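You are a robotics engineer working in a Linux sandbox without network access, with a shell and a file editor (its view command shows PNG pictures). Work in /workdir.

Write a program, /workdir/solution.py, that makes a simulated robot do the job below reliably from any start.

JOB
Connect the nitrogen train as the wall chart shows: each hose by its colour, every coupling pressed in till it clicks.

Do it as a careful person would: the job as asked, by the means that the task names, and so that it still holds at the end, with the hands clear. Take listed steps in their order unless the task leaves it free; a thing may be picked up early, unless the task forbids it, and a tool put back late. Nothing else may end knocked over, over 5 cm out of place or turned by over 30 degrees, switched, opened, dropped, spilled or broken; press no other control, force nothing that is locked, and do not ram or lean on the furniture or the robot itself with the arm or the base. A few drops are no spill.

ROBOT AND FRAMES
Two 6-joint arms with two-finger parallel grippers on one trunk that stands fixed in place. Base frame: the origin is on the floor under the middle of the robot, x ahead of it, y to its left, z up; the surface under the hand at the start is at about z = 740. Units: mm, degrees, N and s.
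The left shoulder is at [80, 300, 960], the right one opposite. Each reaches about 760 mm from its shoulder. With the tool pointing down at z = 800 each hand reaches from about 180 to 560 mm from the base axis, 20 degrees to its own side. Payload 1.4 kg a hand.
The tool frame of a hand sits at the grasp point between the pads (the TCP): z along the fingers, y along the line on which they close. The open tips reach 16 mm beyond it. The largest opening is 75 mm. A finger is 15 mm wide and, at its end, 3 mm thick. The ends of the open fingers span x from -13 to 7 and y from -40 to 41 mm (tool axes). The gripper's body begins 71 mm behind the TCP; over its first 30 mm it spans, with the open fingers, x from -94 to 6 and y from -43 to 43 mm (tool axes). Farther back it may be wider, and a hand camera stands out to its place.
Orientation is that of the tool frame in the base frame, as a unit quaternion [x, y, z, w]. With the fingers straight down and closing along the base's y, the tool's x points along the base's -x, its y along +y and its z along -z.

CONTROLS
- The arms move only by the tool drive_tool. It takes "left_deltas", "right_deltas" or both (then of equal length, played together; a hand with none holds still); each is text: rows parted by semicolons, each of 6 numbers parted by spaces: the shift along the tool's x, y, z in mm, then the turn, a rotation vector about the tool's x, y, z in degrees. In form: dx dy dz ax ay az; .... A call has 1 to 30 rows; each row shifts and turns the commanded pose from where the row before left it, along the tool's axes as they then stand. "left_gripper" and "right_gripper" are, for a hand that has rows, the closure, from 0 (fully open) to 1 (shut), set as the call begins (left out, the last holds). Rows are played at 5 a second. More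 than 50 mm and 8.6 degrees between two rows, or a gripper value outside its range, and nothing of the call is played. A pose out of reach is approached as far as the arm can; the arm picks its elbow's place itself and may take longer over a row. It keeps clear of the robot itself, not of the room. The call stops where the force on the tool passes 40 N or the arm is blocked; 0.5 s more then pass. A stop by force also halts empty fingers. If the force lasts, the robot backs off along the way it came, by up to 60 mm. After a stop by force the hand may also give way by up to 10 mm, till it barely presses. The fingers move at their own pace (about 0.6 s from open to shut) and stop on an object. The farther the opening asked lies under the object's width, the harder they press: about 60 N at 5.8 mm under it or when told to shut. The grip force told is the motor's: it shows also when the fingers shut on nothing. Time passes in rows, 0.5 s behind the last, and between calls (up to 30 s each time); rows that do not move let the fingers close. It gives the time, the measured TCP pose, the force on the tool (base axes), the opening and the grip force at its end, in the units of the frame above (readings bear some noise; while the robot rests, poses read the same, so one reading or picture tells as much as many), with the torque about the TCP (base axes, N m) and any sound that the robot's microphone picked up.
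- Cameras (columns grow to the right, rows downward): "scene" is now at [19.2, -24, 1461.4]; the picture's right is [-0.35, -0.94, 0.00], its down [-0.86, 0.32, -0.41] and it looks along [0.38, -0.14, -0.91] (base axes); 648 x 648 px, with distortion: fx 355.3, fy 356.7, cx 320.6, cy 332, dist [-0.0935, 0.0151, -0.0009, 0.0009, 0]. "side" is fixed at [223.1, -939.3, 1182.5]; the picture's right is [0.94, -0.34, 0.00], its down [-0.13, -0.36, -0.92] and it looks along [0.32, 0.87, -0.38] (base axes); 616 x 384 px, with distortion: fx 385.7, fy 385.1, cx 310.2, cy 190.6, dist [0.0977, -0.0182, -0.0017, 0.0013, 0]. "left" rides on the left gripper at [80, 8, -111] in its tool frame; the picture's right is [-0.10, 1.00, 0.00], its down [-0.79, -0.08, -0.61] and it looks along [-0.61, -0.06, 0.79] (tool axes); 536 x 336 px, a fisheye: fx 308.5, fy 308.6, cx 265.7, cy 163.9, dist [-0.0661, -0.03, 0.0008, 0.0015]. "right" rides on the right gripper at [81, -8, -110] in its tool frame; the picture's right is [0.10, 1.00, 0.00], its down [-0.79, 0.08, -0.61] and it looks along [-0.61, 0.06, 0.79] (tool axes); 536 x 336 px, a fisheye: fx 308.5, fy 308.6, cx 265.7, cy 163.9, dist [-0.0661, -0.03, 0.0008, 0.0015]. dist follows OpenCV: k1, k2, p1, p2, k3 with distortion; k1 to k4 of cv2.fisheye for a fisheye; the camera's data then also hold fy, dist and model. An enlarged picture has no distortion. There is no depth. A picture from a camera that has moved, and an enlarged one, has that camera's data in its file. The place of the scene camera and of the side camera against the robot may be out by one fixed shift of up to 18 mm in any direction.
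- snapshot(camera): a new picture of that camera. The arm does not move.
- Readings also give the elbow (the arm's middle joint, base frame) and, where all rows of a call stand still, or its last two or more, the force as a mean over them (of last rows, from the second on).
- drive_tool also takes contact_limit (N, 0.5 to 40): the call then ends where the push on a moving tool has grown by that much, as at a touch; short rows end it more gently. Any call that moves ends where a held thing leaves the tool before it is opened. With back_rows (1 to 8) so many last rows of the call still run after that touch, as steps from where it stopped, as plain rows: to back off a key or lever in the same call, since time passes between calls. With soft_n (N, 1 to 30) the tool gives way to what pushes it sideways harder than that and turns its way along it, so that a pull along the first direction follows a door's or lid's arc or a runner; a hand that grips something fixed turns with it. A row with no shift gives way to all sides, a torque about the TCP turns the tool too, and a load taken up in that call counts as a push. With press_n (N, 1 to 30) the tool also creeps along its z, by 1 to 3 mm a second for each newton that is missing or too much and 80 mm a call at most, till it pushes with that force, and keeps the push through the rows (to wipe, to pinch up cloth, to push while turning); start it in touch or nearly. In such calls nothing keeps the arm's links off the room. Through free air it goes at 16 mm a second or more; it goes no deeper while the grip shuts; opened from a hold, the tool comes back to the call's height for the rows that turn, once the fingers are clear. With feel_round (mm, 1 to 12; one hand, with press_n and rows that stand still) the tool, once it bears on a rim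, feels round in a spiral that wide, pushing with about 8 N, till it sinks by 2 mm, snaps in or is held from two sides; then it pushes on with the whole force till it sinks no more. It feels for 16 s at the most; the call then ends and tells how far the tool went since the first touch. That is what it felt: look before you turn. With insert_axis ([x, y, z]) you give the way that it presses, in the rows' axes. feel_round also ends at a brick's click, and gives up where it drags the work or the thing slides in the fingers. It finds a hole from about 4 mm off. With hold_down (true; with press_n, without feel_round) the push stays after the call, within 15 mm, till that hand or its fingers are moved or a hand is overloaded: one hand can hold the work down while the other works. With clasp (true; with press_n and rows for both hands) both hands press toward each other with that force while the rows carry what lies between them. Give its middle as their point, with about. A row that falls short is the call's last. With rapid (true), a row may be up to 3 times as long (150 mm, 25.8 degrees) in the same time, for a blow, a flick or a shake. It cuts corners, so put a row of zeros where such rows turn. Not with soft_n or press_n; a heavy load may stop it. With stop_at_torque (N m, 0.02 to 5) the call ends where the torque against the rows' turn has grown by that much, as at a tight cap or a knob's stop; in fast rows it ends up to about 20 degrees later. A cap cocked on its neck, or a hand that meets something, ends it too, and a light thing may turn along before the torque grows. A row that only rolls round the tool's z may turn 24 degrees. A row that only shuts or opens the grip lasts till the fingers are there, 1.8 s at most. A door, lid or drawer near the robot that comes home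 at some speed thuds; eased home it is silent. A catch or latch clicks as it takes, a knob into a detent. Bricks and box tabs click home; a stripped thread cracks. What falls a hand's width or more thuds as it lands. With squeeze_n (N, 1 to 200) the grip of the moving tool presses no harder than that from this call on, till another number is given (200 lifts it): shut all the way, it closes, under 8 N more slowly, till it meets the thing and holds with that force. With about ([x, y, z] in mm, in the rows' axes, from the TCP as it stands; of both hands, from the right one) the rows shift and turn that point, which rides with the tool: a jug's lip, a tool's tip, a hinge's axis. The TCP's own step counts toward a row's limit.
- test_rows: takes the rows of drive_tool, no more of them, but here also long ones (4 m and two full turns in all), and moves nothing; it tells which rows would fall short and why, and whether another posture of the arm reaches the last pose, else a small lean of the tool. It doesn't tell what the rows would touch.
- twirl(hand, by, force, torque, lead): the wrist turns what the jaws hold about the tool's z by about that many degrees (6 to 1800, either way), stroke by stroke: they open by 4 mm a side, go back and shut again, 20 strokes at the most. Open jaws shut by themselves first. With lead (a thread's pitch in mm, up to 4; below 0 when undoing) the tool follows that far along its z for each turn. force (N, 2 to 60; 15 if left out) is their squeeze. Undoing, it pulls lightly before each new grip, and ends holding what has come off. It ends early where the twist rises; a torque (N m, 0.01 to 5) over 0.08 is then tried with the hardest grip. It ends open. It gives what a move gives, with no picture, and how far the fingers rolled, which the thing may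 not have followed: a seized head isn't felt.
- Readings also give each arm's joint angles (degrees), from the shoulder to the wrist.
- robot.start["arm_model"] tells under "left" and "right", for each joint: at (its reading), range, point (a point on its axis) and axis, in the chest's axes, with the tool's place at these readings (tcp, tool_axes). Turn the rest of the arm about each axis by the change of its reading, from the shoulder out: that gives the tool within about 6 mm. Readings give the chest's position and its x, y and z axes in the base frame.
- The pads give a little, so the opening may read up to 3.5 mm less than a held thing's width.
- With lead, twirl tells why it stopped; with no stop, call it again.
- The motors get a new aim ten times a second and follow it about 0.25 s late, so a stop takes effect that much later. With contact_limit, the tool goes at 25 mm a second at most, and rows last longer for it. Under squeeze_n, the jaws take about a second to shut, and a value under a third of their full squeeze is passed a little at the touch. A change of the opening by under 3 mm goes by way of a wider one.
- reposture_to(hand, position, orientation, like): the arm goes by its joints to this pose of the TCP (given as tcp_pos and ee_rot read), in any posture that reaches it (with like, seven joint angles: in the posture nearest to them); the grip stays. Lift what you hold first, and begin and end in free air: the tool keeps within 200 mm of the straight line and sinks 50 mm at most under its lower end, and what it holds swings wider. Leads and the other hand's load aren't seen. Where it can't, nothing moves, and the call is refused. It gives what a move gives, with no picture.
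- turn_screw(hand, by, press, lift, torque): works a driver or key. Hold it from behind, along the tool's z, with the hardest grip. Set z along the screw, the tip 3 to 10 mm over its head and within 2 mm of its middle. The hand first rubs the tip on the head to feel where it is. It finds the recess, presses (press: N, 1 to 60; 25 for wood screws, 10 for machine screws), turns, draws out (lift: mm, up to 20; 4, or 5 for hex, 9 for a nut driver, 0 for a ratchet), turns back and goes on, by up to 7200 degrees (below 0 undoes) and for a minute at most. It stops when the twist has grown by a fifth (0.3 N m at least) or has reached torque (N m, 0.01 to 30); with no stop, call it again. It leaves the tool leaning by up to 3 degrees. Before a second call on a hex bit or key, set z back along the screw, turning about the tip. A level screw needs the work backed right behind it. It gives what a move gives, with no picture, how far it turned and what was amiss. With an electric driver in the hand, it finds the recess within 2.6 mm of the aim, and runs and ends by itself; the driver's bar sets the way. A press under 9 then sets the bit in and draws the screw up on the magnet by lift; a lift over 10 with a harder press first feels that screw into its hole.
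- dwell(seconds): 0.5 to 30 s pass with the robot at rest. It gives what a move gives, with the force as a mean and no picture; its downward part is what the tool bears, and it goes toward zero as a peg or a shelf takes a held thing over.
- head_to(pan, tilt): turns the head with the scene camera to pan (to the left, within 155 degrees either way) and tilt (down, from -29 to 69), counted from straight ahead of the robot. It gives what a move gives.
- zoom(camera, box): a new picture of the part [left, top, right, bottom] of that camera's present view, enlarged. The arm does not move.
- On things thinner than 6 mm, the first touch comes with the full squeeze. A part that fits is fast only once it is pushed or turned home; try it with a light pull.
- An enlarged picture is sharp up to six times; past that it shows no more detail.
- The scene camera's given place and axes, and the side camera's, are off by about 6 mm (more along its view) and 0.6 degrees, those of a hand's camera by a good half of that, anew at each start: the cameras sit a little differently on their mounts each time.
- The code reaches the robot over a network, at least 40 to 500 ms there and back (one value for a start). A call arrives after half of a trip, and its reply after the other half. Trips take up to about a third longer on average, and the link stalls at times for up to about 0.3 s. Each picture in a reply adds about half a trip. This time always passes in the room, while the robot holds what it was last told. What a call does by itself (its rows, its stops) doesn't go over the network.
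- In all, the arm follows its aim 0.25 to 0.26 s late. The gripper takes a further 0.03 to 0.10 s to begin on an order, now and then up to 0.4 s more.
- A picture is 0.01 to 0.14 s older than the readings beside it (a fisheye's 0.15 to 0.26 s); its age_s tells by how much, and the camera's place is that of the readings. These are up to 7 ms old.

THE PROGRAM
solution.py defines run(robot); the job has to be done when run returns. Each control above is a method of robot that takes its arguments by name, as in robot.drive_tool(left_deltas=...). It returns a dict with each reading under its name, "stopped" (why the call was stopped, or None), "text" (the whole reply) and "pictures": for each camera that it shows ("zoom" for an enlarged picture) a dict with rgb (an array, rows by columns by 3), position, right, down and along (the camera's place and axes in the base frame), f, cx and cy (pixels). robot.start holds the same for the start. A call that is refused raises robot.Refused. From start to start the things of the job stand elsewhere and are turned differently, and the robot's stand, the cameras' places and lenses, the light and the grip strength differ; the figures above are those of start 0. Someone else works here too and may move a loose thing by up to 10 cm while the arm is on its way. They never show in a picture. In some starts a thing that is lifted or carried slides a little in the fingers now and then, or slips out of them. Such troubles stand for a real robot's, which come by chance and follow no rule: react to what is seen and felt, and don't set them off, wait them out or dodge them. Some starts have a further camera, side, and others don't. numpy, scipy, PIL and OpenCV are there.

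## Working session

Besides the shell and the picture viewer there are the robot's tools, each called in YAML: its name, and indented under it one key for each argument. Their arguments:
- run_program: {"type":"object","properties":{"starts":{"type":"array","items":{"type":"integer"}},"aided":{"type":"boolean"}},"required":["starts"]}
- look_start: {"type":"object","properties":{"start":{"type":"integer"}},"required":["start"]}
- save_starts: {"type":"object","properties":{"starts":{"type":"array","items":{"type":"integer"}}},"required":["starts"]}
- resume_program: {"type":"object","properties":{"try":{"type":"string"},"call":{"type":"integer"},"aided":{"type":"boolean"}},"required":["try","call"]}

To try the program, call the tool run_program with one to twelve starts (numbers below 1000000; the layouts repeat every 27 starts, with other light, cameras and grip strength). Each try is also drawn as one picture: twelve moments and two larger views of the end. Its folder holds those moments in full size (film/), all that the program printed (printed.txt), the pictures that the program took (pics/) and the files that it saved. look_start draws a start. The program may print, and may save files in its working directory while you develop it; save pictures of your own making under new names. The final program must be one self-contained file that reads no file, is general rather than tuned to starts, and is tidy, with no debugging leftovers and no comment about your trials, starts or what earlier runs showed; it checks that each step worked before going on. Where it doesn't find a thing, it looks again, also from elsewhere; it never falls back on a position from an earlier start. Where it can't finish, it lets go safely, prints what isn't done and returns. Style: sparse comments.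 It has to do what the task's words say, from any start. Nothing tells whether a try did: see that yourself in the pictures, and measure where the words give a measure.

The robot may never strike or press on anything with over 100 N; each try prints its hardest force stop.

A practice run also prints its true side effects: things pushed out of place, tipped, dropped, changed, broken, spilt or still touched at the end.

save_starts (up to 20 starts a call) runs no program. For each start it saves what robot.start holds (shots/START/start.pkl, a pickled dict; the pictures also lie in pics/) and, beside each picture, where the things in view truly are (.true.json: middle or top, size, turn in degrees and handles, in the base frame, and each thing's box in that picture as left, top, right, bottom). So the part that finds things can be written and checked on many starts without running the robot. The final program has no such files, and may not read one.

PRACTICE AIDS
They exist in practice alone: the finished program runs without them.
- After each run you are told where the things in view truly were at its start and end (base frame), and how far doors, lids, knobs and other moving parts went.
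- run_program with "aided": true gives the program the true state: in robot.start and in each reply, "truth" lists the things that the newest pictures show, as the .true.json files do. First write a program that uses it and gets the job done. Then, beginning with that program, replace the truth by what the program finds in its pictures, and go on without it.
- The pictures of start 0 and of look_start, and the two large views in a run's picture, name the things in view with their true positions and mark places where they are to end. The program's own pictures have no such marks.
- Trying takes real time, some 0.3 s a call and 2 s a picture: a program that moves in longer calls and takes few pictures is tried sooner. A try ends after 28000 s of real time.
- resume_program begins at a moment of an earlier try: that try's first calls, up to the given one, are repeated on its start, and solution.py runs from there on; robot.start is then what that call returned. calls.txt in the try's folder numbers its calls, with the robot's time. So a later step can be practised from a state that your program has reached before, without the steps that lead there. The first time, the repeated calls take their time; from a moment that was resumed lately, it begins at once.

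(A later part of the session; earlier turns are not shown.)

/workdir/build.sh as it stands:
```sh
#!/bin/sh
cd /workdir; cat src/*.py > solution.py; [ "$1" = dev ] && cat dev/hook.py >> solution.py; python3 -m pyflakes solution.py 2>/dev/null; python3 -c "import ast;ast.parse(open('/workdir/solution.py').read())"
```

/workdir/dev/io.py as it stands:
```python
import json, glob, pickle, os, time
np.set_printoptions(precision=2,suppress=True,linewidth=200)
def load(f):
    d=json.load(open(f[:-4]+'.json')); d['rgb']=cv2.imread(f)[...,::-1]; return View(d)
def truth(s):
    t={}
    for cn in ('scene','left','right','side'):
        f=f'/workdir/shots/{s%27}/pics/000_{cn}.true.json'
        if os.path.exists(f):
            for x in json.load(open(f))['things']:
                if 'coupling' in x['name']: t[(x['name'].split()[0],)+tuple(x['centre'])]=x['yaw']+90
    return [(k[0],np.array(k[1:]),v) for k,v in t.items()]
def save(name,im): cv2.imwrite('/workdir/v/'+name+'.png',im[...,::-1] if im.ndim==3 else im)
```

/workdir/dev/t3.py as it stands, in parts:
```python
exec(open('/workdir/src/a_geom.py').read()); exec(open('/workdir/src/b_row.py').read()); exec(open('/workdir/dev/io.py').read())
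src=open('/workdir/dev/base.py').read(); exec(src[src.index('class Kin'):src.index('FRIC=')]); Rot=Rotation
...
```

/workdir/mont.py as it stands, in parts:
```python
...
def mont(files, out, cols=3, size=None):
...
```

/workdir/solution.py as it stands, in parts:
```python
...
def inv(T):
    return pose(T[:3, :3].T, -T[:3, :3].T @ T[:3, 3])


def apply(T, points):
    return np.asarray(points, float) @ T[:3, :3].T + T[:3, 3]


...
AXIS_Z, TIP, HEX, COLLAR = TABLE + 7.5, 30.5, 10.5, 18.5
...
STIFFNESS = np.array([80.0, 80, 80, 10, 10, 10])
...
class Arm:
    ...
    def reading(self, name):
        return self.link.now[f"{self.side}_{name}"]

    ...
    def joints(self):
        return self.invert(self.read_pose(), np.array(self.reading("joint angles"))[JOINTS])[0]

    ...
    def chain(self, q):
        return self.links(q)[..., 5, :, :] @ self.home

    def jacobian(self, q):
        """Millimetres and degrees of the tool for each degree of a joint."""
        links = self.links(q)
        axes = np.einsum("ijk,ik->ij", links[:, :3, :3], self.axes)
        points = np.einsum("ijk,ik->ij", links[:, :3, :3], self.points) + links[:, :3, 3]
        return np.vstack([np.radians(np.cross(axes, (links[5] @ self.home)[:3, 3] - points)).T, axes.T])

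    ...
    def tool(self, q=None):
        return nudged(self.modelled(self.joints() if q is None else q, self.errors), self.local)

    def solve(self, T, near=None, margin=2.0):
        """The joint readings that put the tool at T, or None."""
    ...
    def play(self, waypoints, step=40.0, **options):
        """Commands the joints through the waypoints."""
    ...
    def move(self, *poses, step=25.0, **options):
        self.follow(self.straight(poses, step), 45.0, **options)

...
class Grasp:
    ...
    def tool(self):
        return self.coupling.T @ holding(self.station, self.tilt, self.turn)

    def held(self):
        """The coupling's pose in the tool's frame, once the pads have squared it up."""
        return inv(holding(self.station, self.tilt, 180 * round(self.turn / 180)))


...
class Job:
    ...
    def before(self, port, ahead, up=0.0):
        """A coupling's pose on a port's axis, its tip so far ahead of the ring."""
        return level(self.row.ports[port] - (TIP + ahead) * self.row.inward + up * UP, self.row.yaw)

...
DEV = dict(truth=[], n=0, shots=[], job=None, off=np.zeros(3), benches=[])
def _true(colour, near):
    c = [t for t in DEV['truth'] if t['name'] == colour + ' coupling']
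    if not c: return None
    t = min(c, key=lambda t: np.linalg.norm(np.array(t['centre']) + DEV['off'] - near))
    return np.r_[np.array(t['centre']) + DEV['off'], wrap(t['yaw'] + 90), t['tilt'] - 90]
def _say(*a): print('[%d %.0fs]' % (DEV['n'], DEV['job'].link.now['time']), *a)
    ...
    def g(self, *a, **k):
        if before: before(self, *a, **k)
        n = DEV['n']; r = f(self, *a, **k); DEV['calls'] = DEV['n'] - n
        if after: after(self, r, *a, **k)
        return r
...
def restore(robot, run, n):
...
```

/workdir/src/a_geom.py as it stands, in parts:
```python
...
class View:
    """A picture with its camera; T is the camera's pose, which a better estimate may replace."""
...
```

View /workdir/start0/pics/000_scene.png

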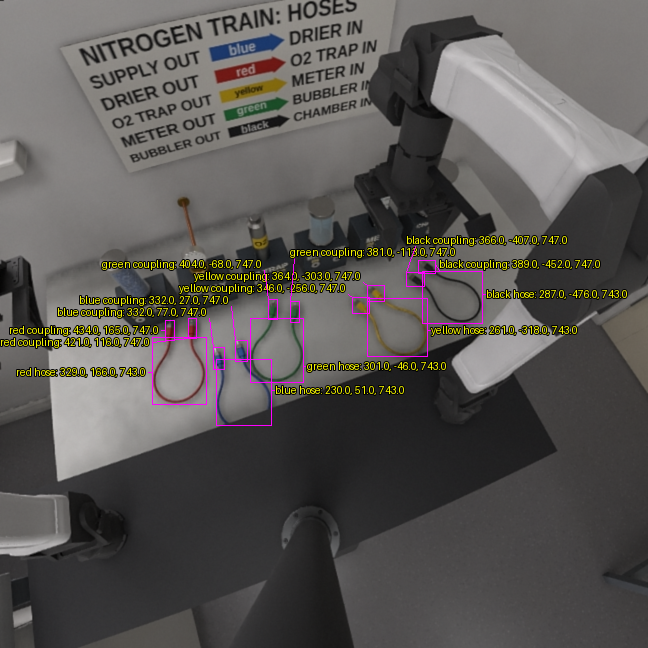

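View /workdir/start0/pics/000_side.png

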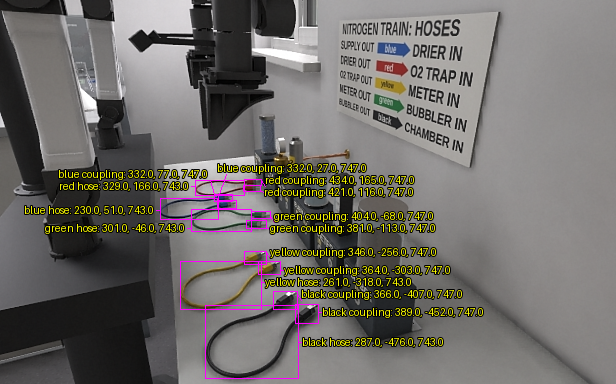

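```bash
cd /workdir; ls runs; cat runs/017_start0/printed.txt; ls runs/016_start0 runs/016_start0/film; cat runs/016_start0/printed.txt | cut -c1-260
```

```text
003_start0
004_start0
005_start0
006_start0
007_start0
008_start0
009_start0
010_start0
011_start0
012_start0
013_start0
013_start1
013_start11
013_start16
013_start19
013_start2
013_start20
013_start21
013_start4
013_start5
013_start6
013_start8
014_start0
014_start5
014_start6
015_start5
015_start6
016_start0
016_start1
017_start0
[19 22s] calib right True 6 [4, 4, 8, 5, 5, 4] [  0.2   0.4   1.2   3.4   0.3   1.1  26.8  14.9  -0.2   3.7  -4.4 -16.8   5.    2.5  14.1   0.1   0.5  -0.7]
[23 26s] scene offset [ 4.9 15.   0. ]
[23 26s] SURVEY 1 blu(135,92,2|0.99) blu(134,42,0|0.99) red(32,182,-14|0.98) red(44,133,-14|0.98) yel(121,-244,24|0.99) yel(102,-290,20|0.99) gre(83,-96,-26|0.98) gre(61,-51,-24|0.98) bla(101,-395,26|0.96) bla(78,-439,24|0.95)
[24 26s] PLUG right yellow y-244 st-3 tilt44 turn0 open32 clutter0 4
[26 31s]    locate 5 [ 0.1 -1.7 -0.2  0.1  0.  -0.2]
[28 33s]    settle True 0 [-1.4 -0.7  0.4] [0.1 0.3 0. ]
[37 41s]    settle False 8 [-0.7 -0.4  3.6] [-0.2 -1.2  0.1]
[38 43s]    grip 0 15.7 F [-5.2, -0.9, 9.0] true-nominal [ 2.3  5.3 -4.2] yaw -2 pitch -1
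[40 46s]    locate 4 [-0.3  0.5  0.1 -0.  -0.   0.1]
[44 50s]    settle True 2 [0.5 0.1 0.5] [-0.3 -0.4  0.1] true-nominal [ 1.   3.2 -3.3] yaw -1 pitch -0
[46 53s] F [ 3. -0.  0.] depth [ 0.5  3.3 -5. ] [ 0. -1.] err 22 4 [-0.3 -0.4 -0.9 -2.6  1.   0.4] [-2.2, 1.5, -0.4] [-0.6 -2.5 -1.3 -0.5  0.1  0.1]
[47 54s] F [ 6. -0.  0.] depth [ 0.5  3.3 -5. ] [ 0. -1.] err 41 8 [-0.7 -0.5 -1.7 -5.3  2.   0.2] [-5.7, -0.4, -0.6] [-0.4 -2.8 -0.8 -0.4 -0.  -0.2]
[48 56s] F [ 9. -0.  0.] depth [ 0.5  3.3 -5. ] [ 0. -1.] err 61 12 [-1.1 -0.6 -2.7 -7.9  2.9  0. ] [-10.4, -2.1, -1.9] [-0.6 -3.8 -0.4 -0.4 -0.2 -0.5]
[49 57s] F [12. -0.  0.] depth [ 0.5  3.3 -5. ] [ 0. -1.] err 80 16 [ -1.5  -0.7  -3.6 -10.5   4.    0.1] [-12.2, -0.4, 0.3] [-0.7 -4.3  0.3 -0.4 -0.4 -0.5]
[50 59s]   ! None stopped in row 3 (right hand): the arm was blocked; the commanded pose is now the measured one []
[50 59s] F [15. -0.  0.] depth [-6.5  0.3 -9. ] [ 0. -3.] err 112 23 [ -2.3  -1.2  -4.2 -16.    6.1  -0.4] [-0.2, -0.3, -0.5] [-10.5  -5.3  -5.3  -1.    2.3   0.1]
the right arm: stopped in row 3 (right hand): the arm was blocked; the commanded pose is now the measured one time: 58.7
left_tcp_pos: [209.2, 460.4, 1019.0]
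left_ee_rot: [-0.402, 0.915, 0.019, 0.038]
left_force: [0.7, 0.1, 0.8]
left_wrist_torque: [-0.01, 0.02, -0.01]
left_gripper_width: 75.0
left_gripper_force: 0.0
left_joint angles: [-47.0, -5.8, 0.0, 100.6, 80.3, 90.2, 0.5]
left_elbow: [55.0, 295.0, 1223.0]
right_tcp_pos: [425.9, -98.6, 792.9]
right_ee_rot: [0.0, 0.921, 0.013, 0.388]
right_force: [-0.2, -0.3, -0.5]
right_wrist_torque: [0.0, 0.07, 0.03]
right_gripper_width: 15.6
right_gripper_force: 59.5
right_joint angles: [35.4, 26.5, 0.0, 129.4, -16.5, 113.3, 26.7]
right_elbow: [172.0, -220.1, 1195.9]
right joints allow a turn about the tool's z of: [90.0, -150.0]
chest position: [0.1, 0.0, 960.1]
chest axes: [[1.0, 0.0, 0.0], [0.0, 1.0, 0.0], [0.0, 0.0, 1.0]]
head pan, tilt: [-8.0, 57.9]
stops so far: 1
stopped in row 3 (right hand): the arm was blocked; the commanded pose is now the measured one
runs/016_start0:
bench01.jpg
bench02.jpg
bench03.jpg
bench04.jpg
bench05.jpg
bench06.jpg
bench07.jpg
bench08.jpg
calls.txt
film
film.png
pics
printed.txt
shots.pkl
solution.py

runs/016_start0/film:
00_0s.png
01_13s.png
02_39s.png
03_58s.png
04_81s.png
05_103s.png
06_132s.png
07_158s.png
08_195s.png
09_229s.png
10_284s.png
11_331s.png
[19 21s] calib left True 6 [4, 3, 7, 5, 4, 4] [-0.   0.3  1.1 -0.2 -0.1  2.5 12.  17.5  5.7 -1.7 -1.  -1.9  0.3 -1.9  3.7  0.2 -0.1  0. ]
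[32 41s] calib right True 6 [4, 4, 8, 5, 5, 4] [ 0.1 -0.1  1.   4.1  0.2  0.4 26.8 14.5 -3.  -4.4  0.8 -4.   1.8  4.3 -1.2  0.2  0.1 -0.2]
[36 46s] scene offset [ 5.  15.1  0. ]
[36 46s] SURVEY 1 blu(135,42,0|0.99) blu(135,92,2|0.99) red(32,182,-14|0.98) red(44,133,-14|0.98) yel(121,-244,24|0.99) yel(101,-290,22|0.99) gre(83,-96,-26|0.98) gre(61,-51,-24|0.97) bla(101,-395,26|0.95) bla(77,-439,24|0.95)
[63 46s] PLUG left red y133 st-3 tilt44 turn0 open32 clutter0 3
[65 58s]    locate 5 [ 0.3  0.2 -0.  -0.1 -0.   0. ]
[68 60s]    settle True 1 [ 0.4 -0.3  1.6] [-0.2 -0.4 -0.4]
[69 62s]    settle True 0 [-1.4  1.5  0.2] [ 0.1  0.1 -0.1]
[70 63s]    grip 0 15.0 F [-1.9, 1.3, 1.3] true-nominal [-1.9 -0.1 -1.1] yaw 0 pitch -0
[72 67s]    locate 7 [-0.1 -0.3 -0.1  0.1  0.  -0.3]
[75 70s]    settle True 1 [-0.7  1.1  0.5] [ 0.2 -0.  -0. ] true-nominal [-1.9  0.3 -0.5] yaw 0 pitch -0
[81 78s]   ! snap None []
[82 81s]    press 3N:4.9/2 6N:7.8/3 9N:11.6/7 12N:14.4/8 15N:19.6/12 0N:14.5/12 [-1.3 -0.2  0.6 -0.4  0.2 -0.1]
[83 82s]    grip 30 30.0 F [-1.1, 1.2, -1.1]
[88 90s] SURVEY 2 blu(135,42,0|0.99) blu(130,71,-4|0.92) red(68,121,46|0.98) yel(121,-244,24|0.99) yel(101,-290,22|0.99) gre(83,-96,-26|0.98) gre(62,-51,-28|0.74) bla(77,-439,24|0.95) bla(101,-395,26|0.95)
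[88 90s] PLUG left red y121 st-3 tilt44 turn0 open32 clutter0 1
[91 99s]    locate 2 [-0.1 -0.1  0.2 -0.1 -0.   0. ]
[93 101s]    settle True 0 [0.1 0.7 2.7] [-0.3 -0.1 -0. ]
[95 103s]    settle True 1 [-0.5  0.2  1. ] [-0.3  0.7 -0.2]
[96 105s]    grip 0 15.0 F [0.0, -1.3, -0.3] true-nominal [-1.4 -1.  -0.2] yaw -1 pitch 4
[98 108s]    locate 2 [-0.1 -1.5  0.  -0.1 -0.  -0. ]
[100 110s]    settle True 0 [-1.4 -0.1  0.5] [-0.2  0.2 -0.1] true-nominal [-0.8  0.5  0.5] yaw 0 pitch 2
[107 120s]   ! snap None []
[108 124s]    press 3N:3.1/2 6N:4.4/3 9N:8.6/6 12N:11.4/8 15N:14.1/10 18N:17.7/12 0N:12.6/12 [-0.5 -0.7  0.6 -0.2  0.3  0. ]
[109 126s]    grip 30 30.0 F [-0.9, 0.0, 1.0]
[114 132s] SURVEY 3 blu(130,69,-6|0.81) blu(135,41,-2|0.81) yel(121,-244,24|0.99) yel(101,-290,22|0.99) gre(83,-96,-26|0.98) gre(61,-52,-28|0.96) bla(78,-439,24|0.95) bla(101,-395,28|0.95)
[134 132s] PLUG right yellow y-244 st-3 tilt44 turn0 open32 clutter0 4
[136 141s]    locate 4 [-0.1 -2.4 -0.7  0.1  0.1 -0.2]
[138 142s]    settle True 0 [-0.9  1.1  0.4] [-0.1  0.1  0. ]
[139 144s]    settle True 0 [-1.8  0.2 -0.9] [0.  0.2 0.2]
[140 145s]    grip 0 15.0 F [-0.8, 0.5, 1.0] true-nominal [1.  1.3 1. ] yaw -0 pitch -1
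[142 149s]    locate 4 [-0.7  0.5 -0.2 -0.1  0.   0.1]
[150 156s]    settle True 6 [-2.3  0.1 -0.7] [-0.2  0.6  0.2] true-nominal [-1.2  0.5 -0.6] yaw -0 pitch 1
[157 166s]   ! None stopped in row 3 (right hand): the arm was blocked; the commanded pose is now the measured one []
the right arm: stopped in row 3 (right hand): the arm was blocked; the commanded pose is now the measured one
[158 168s]    grip 32 32.0 F [0.6, 1.5, -0.6]
[163 174s] SURVEY 4 blu(130,69,-6|0.81) blu(135,41,-2|0.81) yel(97,-232,-50|0.96) yel(31,-94,2|0.95) gre(84,-97,-30|0.97) gre(61,-52,-28|0.96) bla(77,-439,24|0.95) bla(101,-395,26|0.94)
[182 174s] PLUG right yellow y-232 st-3 tilt44 turn0 open32 clutter0 7
[184 182s]    locate 4 [-0.   0.4  0.3  0.1 -0.  -0. ]
[194 191s]    settle False 8 [7.6 3.1 2.8] [-0.1 -2.4 -1.1]
[203 200s]    settle False 8 [8.5 2.7 2.9] [ 0.4 -2.3 -0.6]
[204 202s]    grip 0 15.0 F [-0.7, 0.4, 1.4] true-nominal [-4.3 -0.1 -3.5] yaw 1 pitch -1
[206 205s]    locate 4 [-0.7  0.6 -0.1  0.   0.   0. ]
[216 214s]    settle False 8 [6.7 2.5 7.5] [-0.8 -2.8 -2. ] true-nominal [-2.7 -2.  -2.1] yaw -1 pitch -6
[221 222s]   ! None stopped in row 4 (right hand): the arm was blocked; the commanded pose is now the measured one []
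the right arm: stopped in row 4 (right hand): the arm was blocked; the commanded pose is now the measured one
[222 223s]    grip 32 32.0 F [0.0, 0.6, 0.5]
[227 228s] SURVEY 5 blu(130,69,-6|0.82) blu(135,41,-2|0.81) yel(77,-121,52|0.99) yel(6,-325,-2|0.91) gre(60,-52,-18|0.97) gre(124,-173,-60|0.87) bla(78,-439,24|0.95) bla(101,-395,28|0.95)
[246 228s] PLUG right yellow y-121 st-3 tilt44 turn0 open32 clutter0 4
[248 237s]    locate 3 [ 1.1 -1.6  0.3  0.1 -0.  -0.1]
[251 240s]    settle True 1 [ 2.4 -0.5  2.6] [ 0.4 -0.2  0.2]
[252 242s]    settle True 0 [1.2 0.2 0.2] [ 0.1 -0.6  0.1]
[253 244s]    grip 0 15.1 F [0.6, -1.4, 1.4] true-nominal [-0.8  0.7  1.3] yaw -0 pitch 8
[255 247s]    locate 3 [-0.9  0.6  0.3 -0.1 -0.   0.1]
[263 254s]    settle True 6 [-0.5 -0.5  1. ] [ 0.2 -0.3  0.9] true-nominal [-1.9  0.3  0.2] yaw 0 pitch 8
[272 266s]   ! None stopped in row 2 (right hand): the arm was blocked; the commanded pose is now the measured one []
the right arm: stopped in row 2 (right hand): the arm was blocked; the commanded pose is now the measured one
[273 268s]    grip 32 32.1 F [-0.5, 0.6, 0.1]
[278 274s] SURVEY 6 blu(130,69,-6|0.81) blu(135,42,2|0.78) yel(40,-182,32|0.98) yel(6,-325,-4|0.91) gre(120,-174,-56|0.98) gre(60,-52,-14|0.97) bla(78,-439,24|0.95) bla(101,-395,26|0.95)
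[298 274s] PLUG right yellow y-182 st-3 tilt44 turn0 open32 clutter0 4
[300 284s]    locate 3 [ 0.6 -0.2 -0.3  0.  -0.  -0.1]
[310 293s]    settle False 8 [11.8  2.4  6.9] [ 0.7 -4.7 -1.9]
[319 302s]    settle False 8 [16.9  2.8 10.8] [ 1.2 -6.5 -1.9]
[320 304s]    grip 0 0.0 F [-0.3, -0.8, 2.5] true-nominal [-24.7 -22.1 -13.8] yaw -13 pitch -7
the fingers closed to 0.0 mm
[321 305s]    grip 32 32.0 F [0.6, 0.3, 1.0]
[326 312s] SURVEY 7 blu(135,42,0|0.82) blu(130,69,-6|0.81) yel(29,-207,18|0.97) yel(6,-325,-4|0.91) gre(120,-174,-56|0.98) gre(60,-52,-14|0.97) bla(78,-439,24|0.95) bla(101,-395,26|0.94)
[348 312s] PLUG right yellow y-207 st-3 tilt44 turn0 open32 clutter0 4
[350 321s]    locate 3 [ 0.3  0.   0.1  0.1 -0.  -0.1]
[352 323s]   ! None stopped in row 4 (right hand): the force on the tool passed its limit at 40 N (the readings are from after the stop); the commanded pose is now the measured one []
the right arm: stopped in row 4 (right hand): the force on the tool passed its limit at 40 N (the readings are from after the stop); the commanded pose is now the measured one
[353 324s]    grip 32 32.0 F [1.1, 0.0, -1.5]
[358 330s] SURVEY 8 blu(135,42,0|0.82) blu(130,69,-6|0.81) yel(29,-207,18|0.97) yel(6,-325,-4|0.91) gre(120,-174,-56|0.98) gre(60,-52,-14|0.97) bla(101,-395,26|0.95) bla(78,-439,24|0.95)
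[358 330s] plugged {3: 'red', 1: 'red'} real 469
```

```bash
cd /workdir; sed -n 40,50p runs/017_start0/calls.txt | cut -c1-200; cat > dev/x2.py <<'EOF'
def run(robot):
    job = restore(robot, '017_start0', 44); g = DEV['g']; hand = g.hand; port = 4; held = g.held(); row = job.row
    def st(tag):
        B = hand.tool() @ held; t = _true('yellow', B[:3, 3])
        _say(tag, 'tip', t[:3] - row.ports[port] + [24.5, 0, 0], t[3:], 'own', apply(B, [TIP, 0, 0]) - row.ports[port], 'dq', hand.aim - hand.joints(), 'F', hand.reading('force'))
    def aim(T, F):
        q = hand.solve(T, hand.joints(), 0)
        return q + np.degrees(np.degrees(hand.jacobian(q)[:3].T @ (F * row.inward)) / 1000 / STIFFNESS)
    def sync():
        q = hand.joints(); T = hand.chain(q)
        r = job.link('reposture_to', hand=hand.side, position=list(map(float, T[:3, 3])), orientation=list(map(float, Rotation.from_matrix(T[:3, :3]).as_quat())))
        hand.aim = q; st('sync')
    st('start')
    # against the face, up and down in one call
    T = job.before(port, -1) @ inv(held)
    hand.move(T, step=3); st('touch')
    for F, step in ((15, 8), (18, 12), (22, 12)):
        try: hand.play([aim(T, F), aim(T, F), aim(T, 0)], step); st('ramp %d' % F)
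        except Trouble as e:
            print(e); st('stopped')
            hand.move(job.before(port, 20) @ inv(held), step=8); st('back'); sync(); hand.move(T, step=3); st('touch')
    hand.move(job.before(port, 20) @ inv(held), step=8); st('back'); sync()
EOF
./build.sh dev; cat dev/x2.py >> solution.py
```

```text
40 46.7 s snapshot
41 47.0 s zoom
42 48.6 s drive_tool
43 49.6 s drive_tool
44 50.4 s drive_tool
45 51.7 s drive_tool
46 53.0 s drive_tool
47 54.3 s drive_tool
48 55.5 s drive_tool
49 56.8 s drive_tool
50 58.7 s drive_tool
```

resume_program:
  try: "017_start0"
  call: 44
  aided: true

```text
start 0: the program ran to its end; ended at 71 s after 6 calls; force stops 0; side effects: train yellow hose a is still touched; picture: runs/018_start0/film.png
truly, at the start (base frame, mm): blue hose middle [230.0, 51.0, 743.0]; blue coupling middle [332.0, 77.0, 747.0], turned -90.0 degrees; blue coupling middle [332.0, 27.0, 747.0], turned -89.0 degrees; red hose middle [329.0, 166.0, 743.0]; red coupling middle [434.0, 165.0, 747.0], turned -105.0 degrees; red coupling middle [421.0, 116.0, 747.0], turned -105.0 degrees; yellow hose middle [261.0, -318.0, 743.0]; yellow coupling middle [346.0, -256.0, 747.0], turned -68.0 degrees; yellow coupling middle [364.0, -303.0, 747.0], turned -68.0 degrees; green hose middle [301.0, -46.0, 743.0]; green coupling middle [404.0, -68.0, 747.0], turned -116.0 degrees; green coupling middle [381.0, -113.0, 747.0], turned -116.0 degrees; black hose middle [287.0, -476.0, 743.0]; black coupling middle [366.0, -407.0, 747.0], turned -63.0 degrees; black coupling middle [389.0, -452.0, 747.0], turned -62.0 degrees
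truly, at the end (base frame, mm): blue hose middle [230.0, 51.0, 743.0]; blue coupling middle [332.0, 77.0, 747.0], turned -90.0 degrees; blue coupling middle [332.0, 27.0, 747.0], turned -89.0 degrees; red hose middle [329.0, 166.0, 743.0]; red coupling middle [434.0, 165.0, 747.0], turned -105.0 degrees; red coupling middle [421.0, 116.0, 747.0], turned -105.0 degrees; yellow hose middle [295.0, -137.0, 752.0]; yellow coupling middle [411.0, -107.0, 774.0], turned -90.0 degrees; yellow coupling middle [364.0, -246.0, 747.0], turned -137.0 degrees; green hose middle [301.0, -46.0, 743.0]; green coupling middle [404.0, -68.0, 747.0], turned -116.0 degrees; green coupling middle [381.0, -113.0, 747.0], turned -116.0 degrees; black hose middle [287.0, -476.0, 743.0]; black coupling middle [366.0, -407.0, 747.0], turned -63.0 degrees; black coupling middle [389.0, -452.0, 747.0], turned -62.0 degrees; funnel middle [-60.0, 690.0, 962.0], turned -160.0 degrees
[44 50s] start tip [-3.5  3.3 -3. ] [-1.  0.] own [-4.5  0.3  0.4] dq [-0.1  0.  -0.  -0.   0.2  0.4] F [1.3, 0.4, -0.1]
[45 52s] touch tip [-0.5  4.3 -4. ] [ 0. -1.] own [ 0.3 -1.  -1.8] dq [-0.2  0.5 -0.6  0.6 -0.3 -0. ] F [-2.3, -2.3, 0.3]
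[46 58s] ramp 15 tip [-0.5  3.3 -5. ] [-1. -1.] own [-0.3 -0.5 -1.5] dq [-0.1 -0.2 -0.  -0.1 -0.2 -0.2] F [-0.9, 0.1, 0.7]
[47 63s] ramp 18 tip [-1.5  3.3 -5. ] [-1. -1.] own [-1.6  0.2 -1.9] dq [-0.3 -0.1 -0.1 -0.4 -0.2 -0.4] F [1.1, 0.4, 1.3]
[48 69s] ramp 22 tip [-1.5  3.3 -6. ] [ 0. -1.] own [-1.3 -1.4 -2.2] dq [-0.  -0.1 -0.2 -0.3  0.1 -0.1] F [-0.1, 0.9, -0.2]
[49 70s] back tip [-23.5   1.3  -8. ] [ 0. -2.] own [-23.7  -1.3  -3.7] dq [ 0.  -1.1  0.5 -1.2  0.1  0.1] F [2.7, 1.4, -2.3]
[50 71s] sync tip [-24.5   1.3  -8. ] [ 0. -2.] own [-24.6  -2.7  -5.1] dq [ 0.2 -0.  -0.2  0.1  0.2  0. ] F [-0.9, -0.5, -0.5]
```

```bash
cd /workdir
ls runs/017_start0/pics | head -40; python3 mont.py v/m.png 3 536 $(ls runs/017_start0/pics/*right.png | head -6) ; cat mont.py
```

```text
000_left.json
000_left.png
000_right.json
000_right.png
000_scene.json
000_scene.png
000_side.json
000_side.png
005_scene.json
005_scene.png
006_zoom.json
006_zoom.png
007_zoom.json
007_zoom.png
008_zoom.json
008_zoom.png
010_right.json
010_right.png
013_right.json
013_right.png
015_right.json
015_right.png
017_right.json
017_right.png
020_right.json
020_right.png
022_right.json
022_right.png
025_zoom.json
025_zoom.png
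026_zoom.json
026_zoom.png
027_zoom.json
027_zoom.png
030_right.json
030_right.png
032_zoom.json
032_zoom.png
047_right.json
047_right.png
import sys, cv2, numpy as np
def mont(files, out, cols=3, size=None):
    ims=[cv2.imread(f) if isinstance(f,str) else f for f in files]
    if size: ims=[cv2.resize(i,(size,int(i.shape[0]*size/i.shape[1])),interpolation=cv2.INTER_AREA if size<i.shape[1] else cv2.INTER_CUBIC) for i in ims]
    h=max(i.shape[0] for i in ims); w=max(i.shape[1] for i in ims)
    rows=(len(ims)+cols-1)//cols
    M=np.zeros((rows*h,cols*w,3),np.uint8)
    for k,i in enumerate(ims):
        M[k//cols*h:k//cols*h+i.shape[0],k%cols*w:k%cols*w+i.shape[1]]=i
        if isinstance(files[k],str): cv2.putText(M,files[k].split('/')[-1][:-4],(k%cols*w+3,k//cols*h+14),0,0.45,(0,255,255),1)
    cv2.imwrite(out,M)
if __name__=='__main__':
    mont(sys.argv[4:],sys.argv[1],int(sys.argv[2]),int(sys.argv[3]) or None)
```

View /workdir/v/m.png

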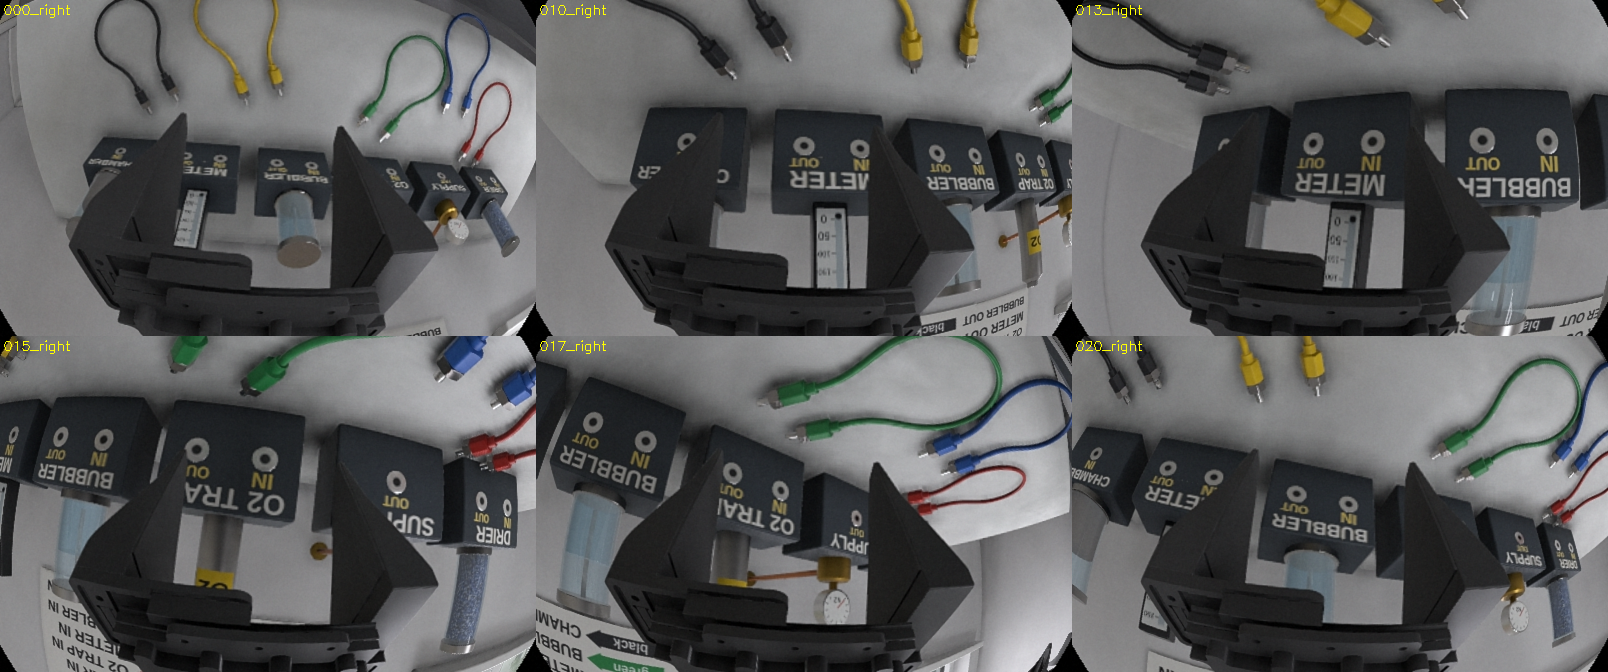

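```bash
cd /workdir; cat > dev/t6.py <<'EOF'
exec(''.join(open(f).read() for f in sorted(__import__('glob').glob('/workdir/src/*.py')))); exec(open('/workdir/dev/io.py').read())
import sys; sys.path.insert(0,'/workdir'); from mont import mont
S=pickle.load(open('runs/016_start0/shots.pkl','rb'))
ims=[]
for s in S[:12]:
    v=View.__new__(View); v.__dict__.update(s['view']); im=v.rgb[...,::-1].copy()
    cv2.putText(im,'%d w%.0f'%(s['n'],s['width']),(5,15),0,0.5,(0,255,255),1); ims.append(im); print(im.shape, end=' ')
mont(ims,'v/m.png',4,400)
EOF
python3 dev/t6.py
```

```text
(536, 536, 3) (536, 536, 3) (536, 536, 3) (536, 536, 3) (536, 536, 3) (536, 536, 3) (536, 536, 3) (536, 536, 3) (536, 536, 3) (536, 536, 3) (536, 536, 3) (536, 536, 3) 
```

View /workdir/v/m.png

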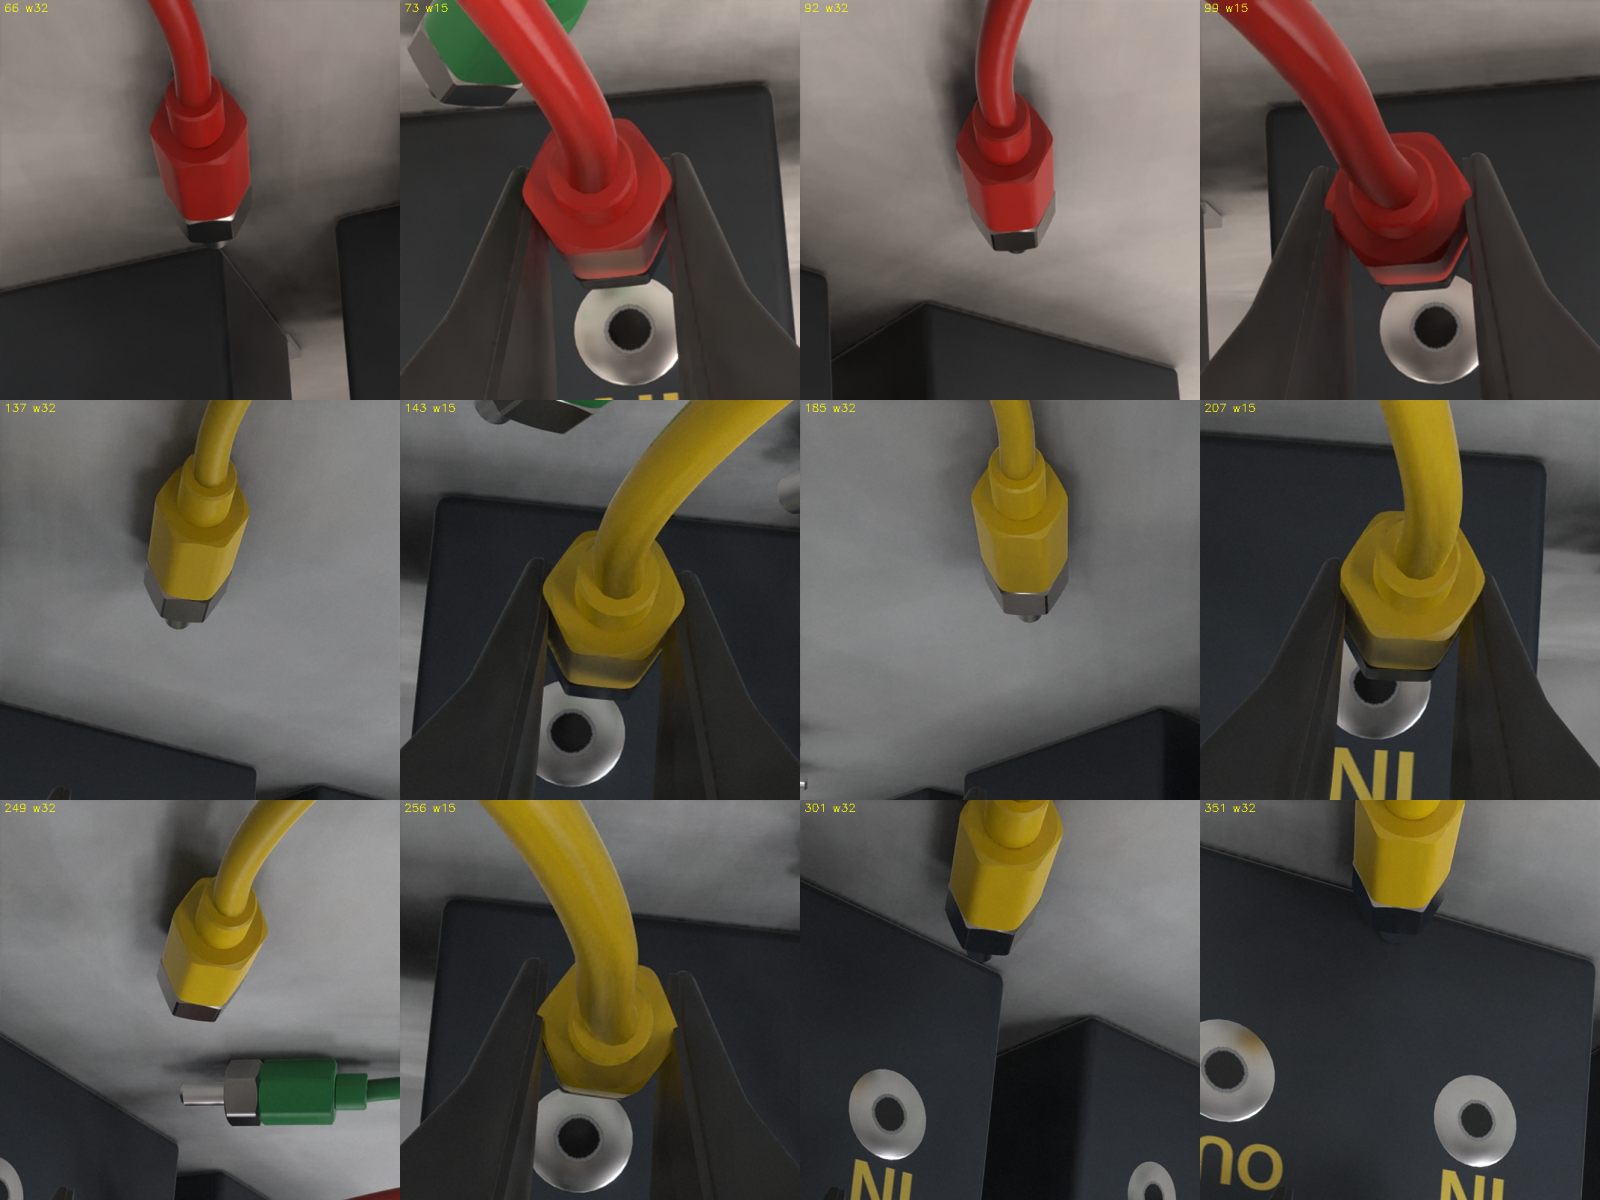

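```bash
cd /workdir; python3 mont.py v/m.png 1 0 runs/016_start0/bench02.jpg runs/016_start0/bench03.jpg runs/016_start0/bench05.jpg; cat > dev/t7.py <<'EOF'
exec(''.join(open(f).read() for f in sorted(__import__('glob').glob('/workdir/src/*.py')))); exec(open('/workdir/dev/io.py').read())
for s in range(27):
    t=truth(s); out=[]
    cols=sorted(set(c for c,_,_ in t), key=lambda c:-np.mean([p[1] for k,p,_ in t if k==c]))
    print(s,' '.join('%s(%.0f,%.0f)'%(c[:3],*np.mean([p[:2] for k,p,_ in t if k==c],0)) for c in cols))
EOF
python3 dev/t7.py
```

```text
0 red(428,140) blu(332,52) gre(392,-90) yel(355,-280) bla(378,-430)
1 red(468,242) blu(442,70) gre(438,-50) yel(418,-237) bla(444,-370)
2 red(404,282) blu(412,138) gre(398,-6) yel(464,-115) bla(341,-304)
3 red(481,142) blu(393,91) gre(448,-26) yel(368,-269) bla(370,-407)
4 red(393,344) blu(352,192) gre(317,43) yel(427,-162) bla(384,-314)
5 red(449,202) blu(489,52) gre(468,-86) yel(520,-204) bla(521,-302)
6 red(410,366) blu(434,198) gre(351,94) yel(339,-86) bla(378,-240)
7 red(368,282) blu(340,116) gre(392,0) yel(324,-190) bla(321,-306)
8 red(357,220) blu(384,122) gre(422,-10) yel(332,-209) bla(428,-342)
9 red(402,228) blu(374,92) gre(356,-72) yel(392,-262) bla(330,-402)
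10 red(370,175) blu(417,50) gre(392,-173) yel(318,-292) bla(414,-467)
11 red(530,272) blu(466,6) gre(523,-130) yel(440,-282) bla(498,-439)
12 red(408,318) blu(373,208) gre(332,-5) yel(413,-154) bla(370,-256)
13 red(438,213) blu(464,93) gre(412,-33) yel(384,-150) bla(469,-266)
14 red(351,231) blu(362,64) gre(434,-38) yel(328,-171) bla(407,-361)
15 red(435,230) blu(426,95) gre(471,-54) yel(439,-235) bla(396,-406)
16 red(368,172) blu(414,-52) gre(410,-152) yel(376,-344) bla(408,-454)
17 red(450,279) blu(432,61) gre(362,-52) yel(438,-157) bla(333,-327)
18 red(429,248) blu(340,186) gre(363,54) yel(392,-118) bla(412,-224)
19 red(428,212) blu(388,88) gre(383,-43) yel(421,-228) bla(342,-320)
20 red(506,230) blu(496,4) gre(504,-108) yel(456,-275) bla(426,-394)
21 red(358,236) blu(396,94) gre(388,-26) yel(398,-236) bla(398,-352)
22 red(462,266) blu(422,162) gre(478,-27) yel(451,-140) bla(412,-254)
23 red(432,244) blu(418,86) gre(404,-84) yel(408,-180) bla(357,-296)
24 red(386,178) blu(369,76) gre(394,-86) yel(406,-270) bla(362,-362)
25 red(458,173) blu(468,44) gre(460,-44) yel(416,-207) bla(373,-306)
26 red(333,235) blu(380,116) gre(386,-22) yel(391,-146) bla(432,-264)
```

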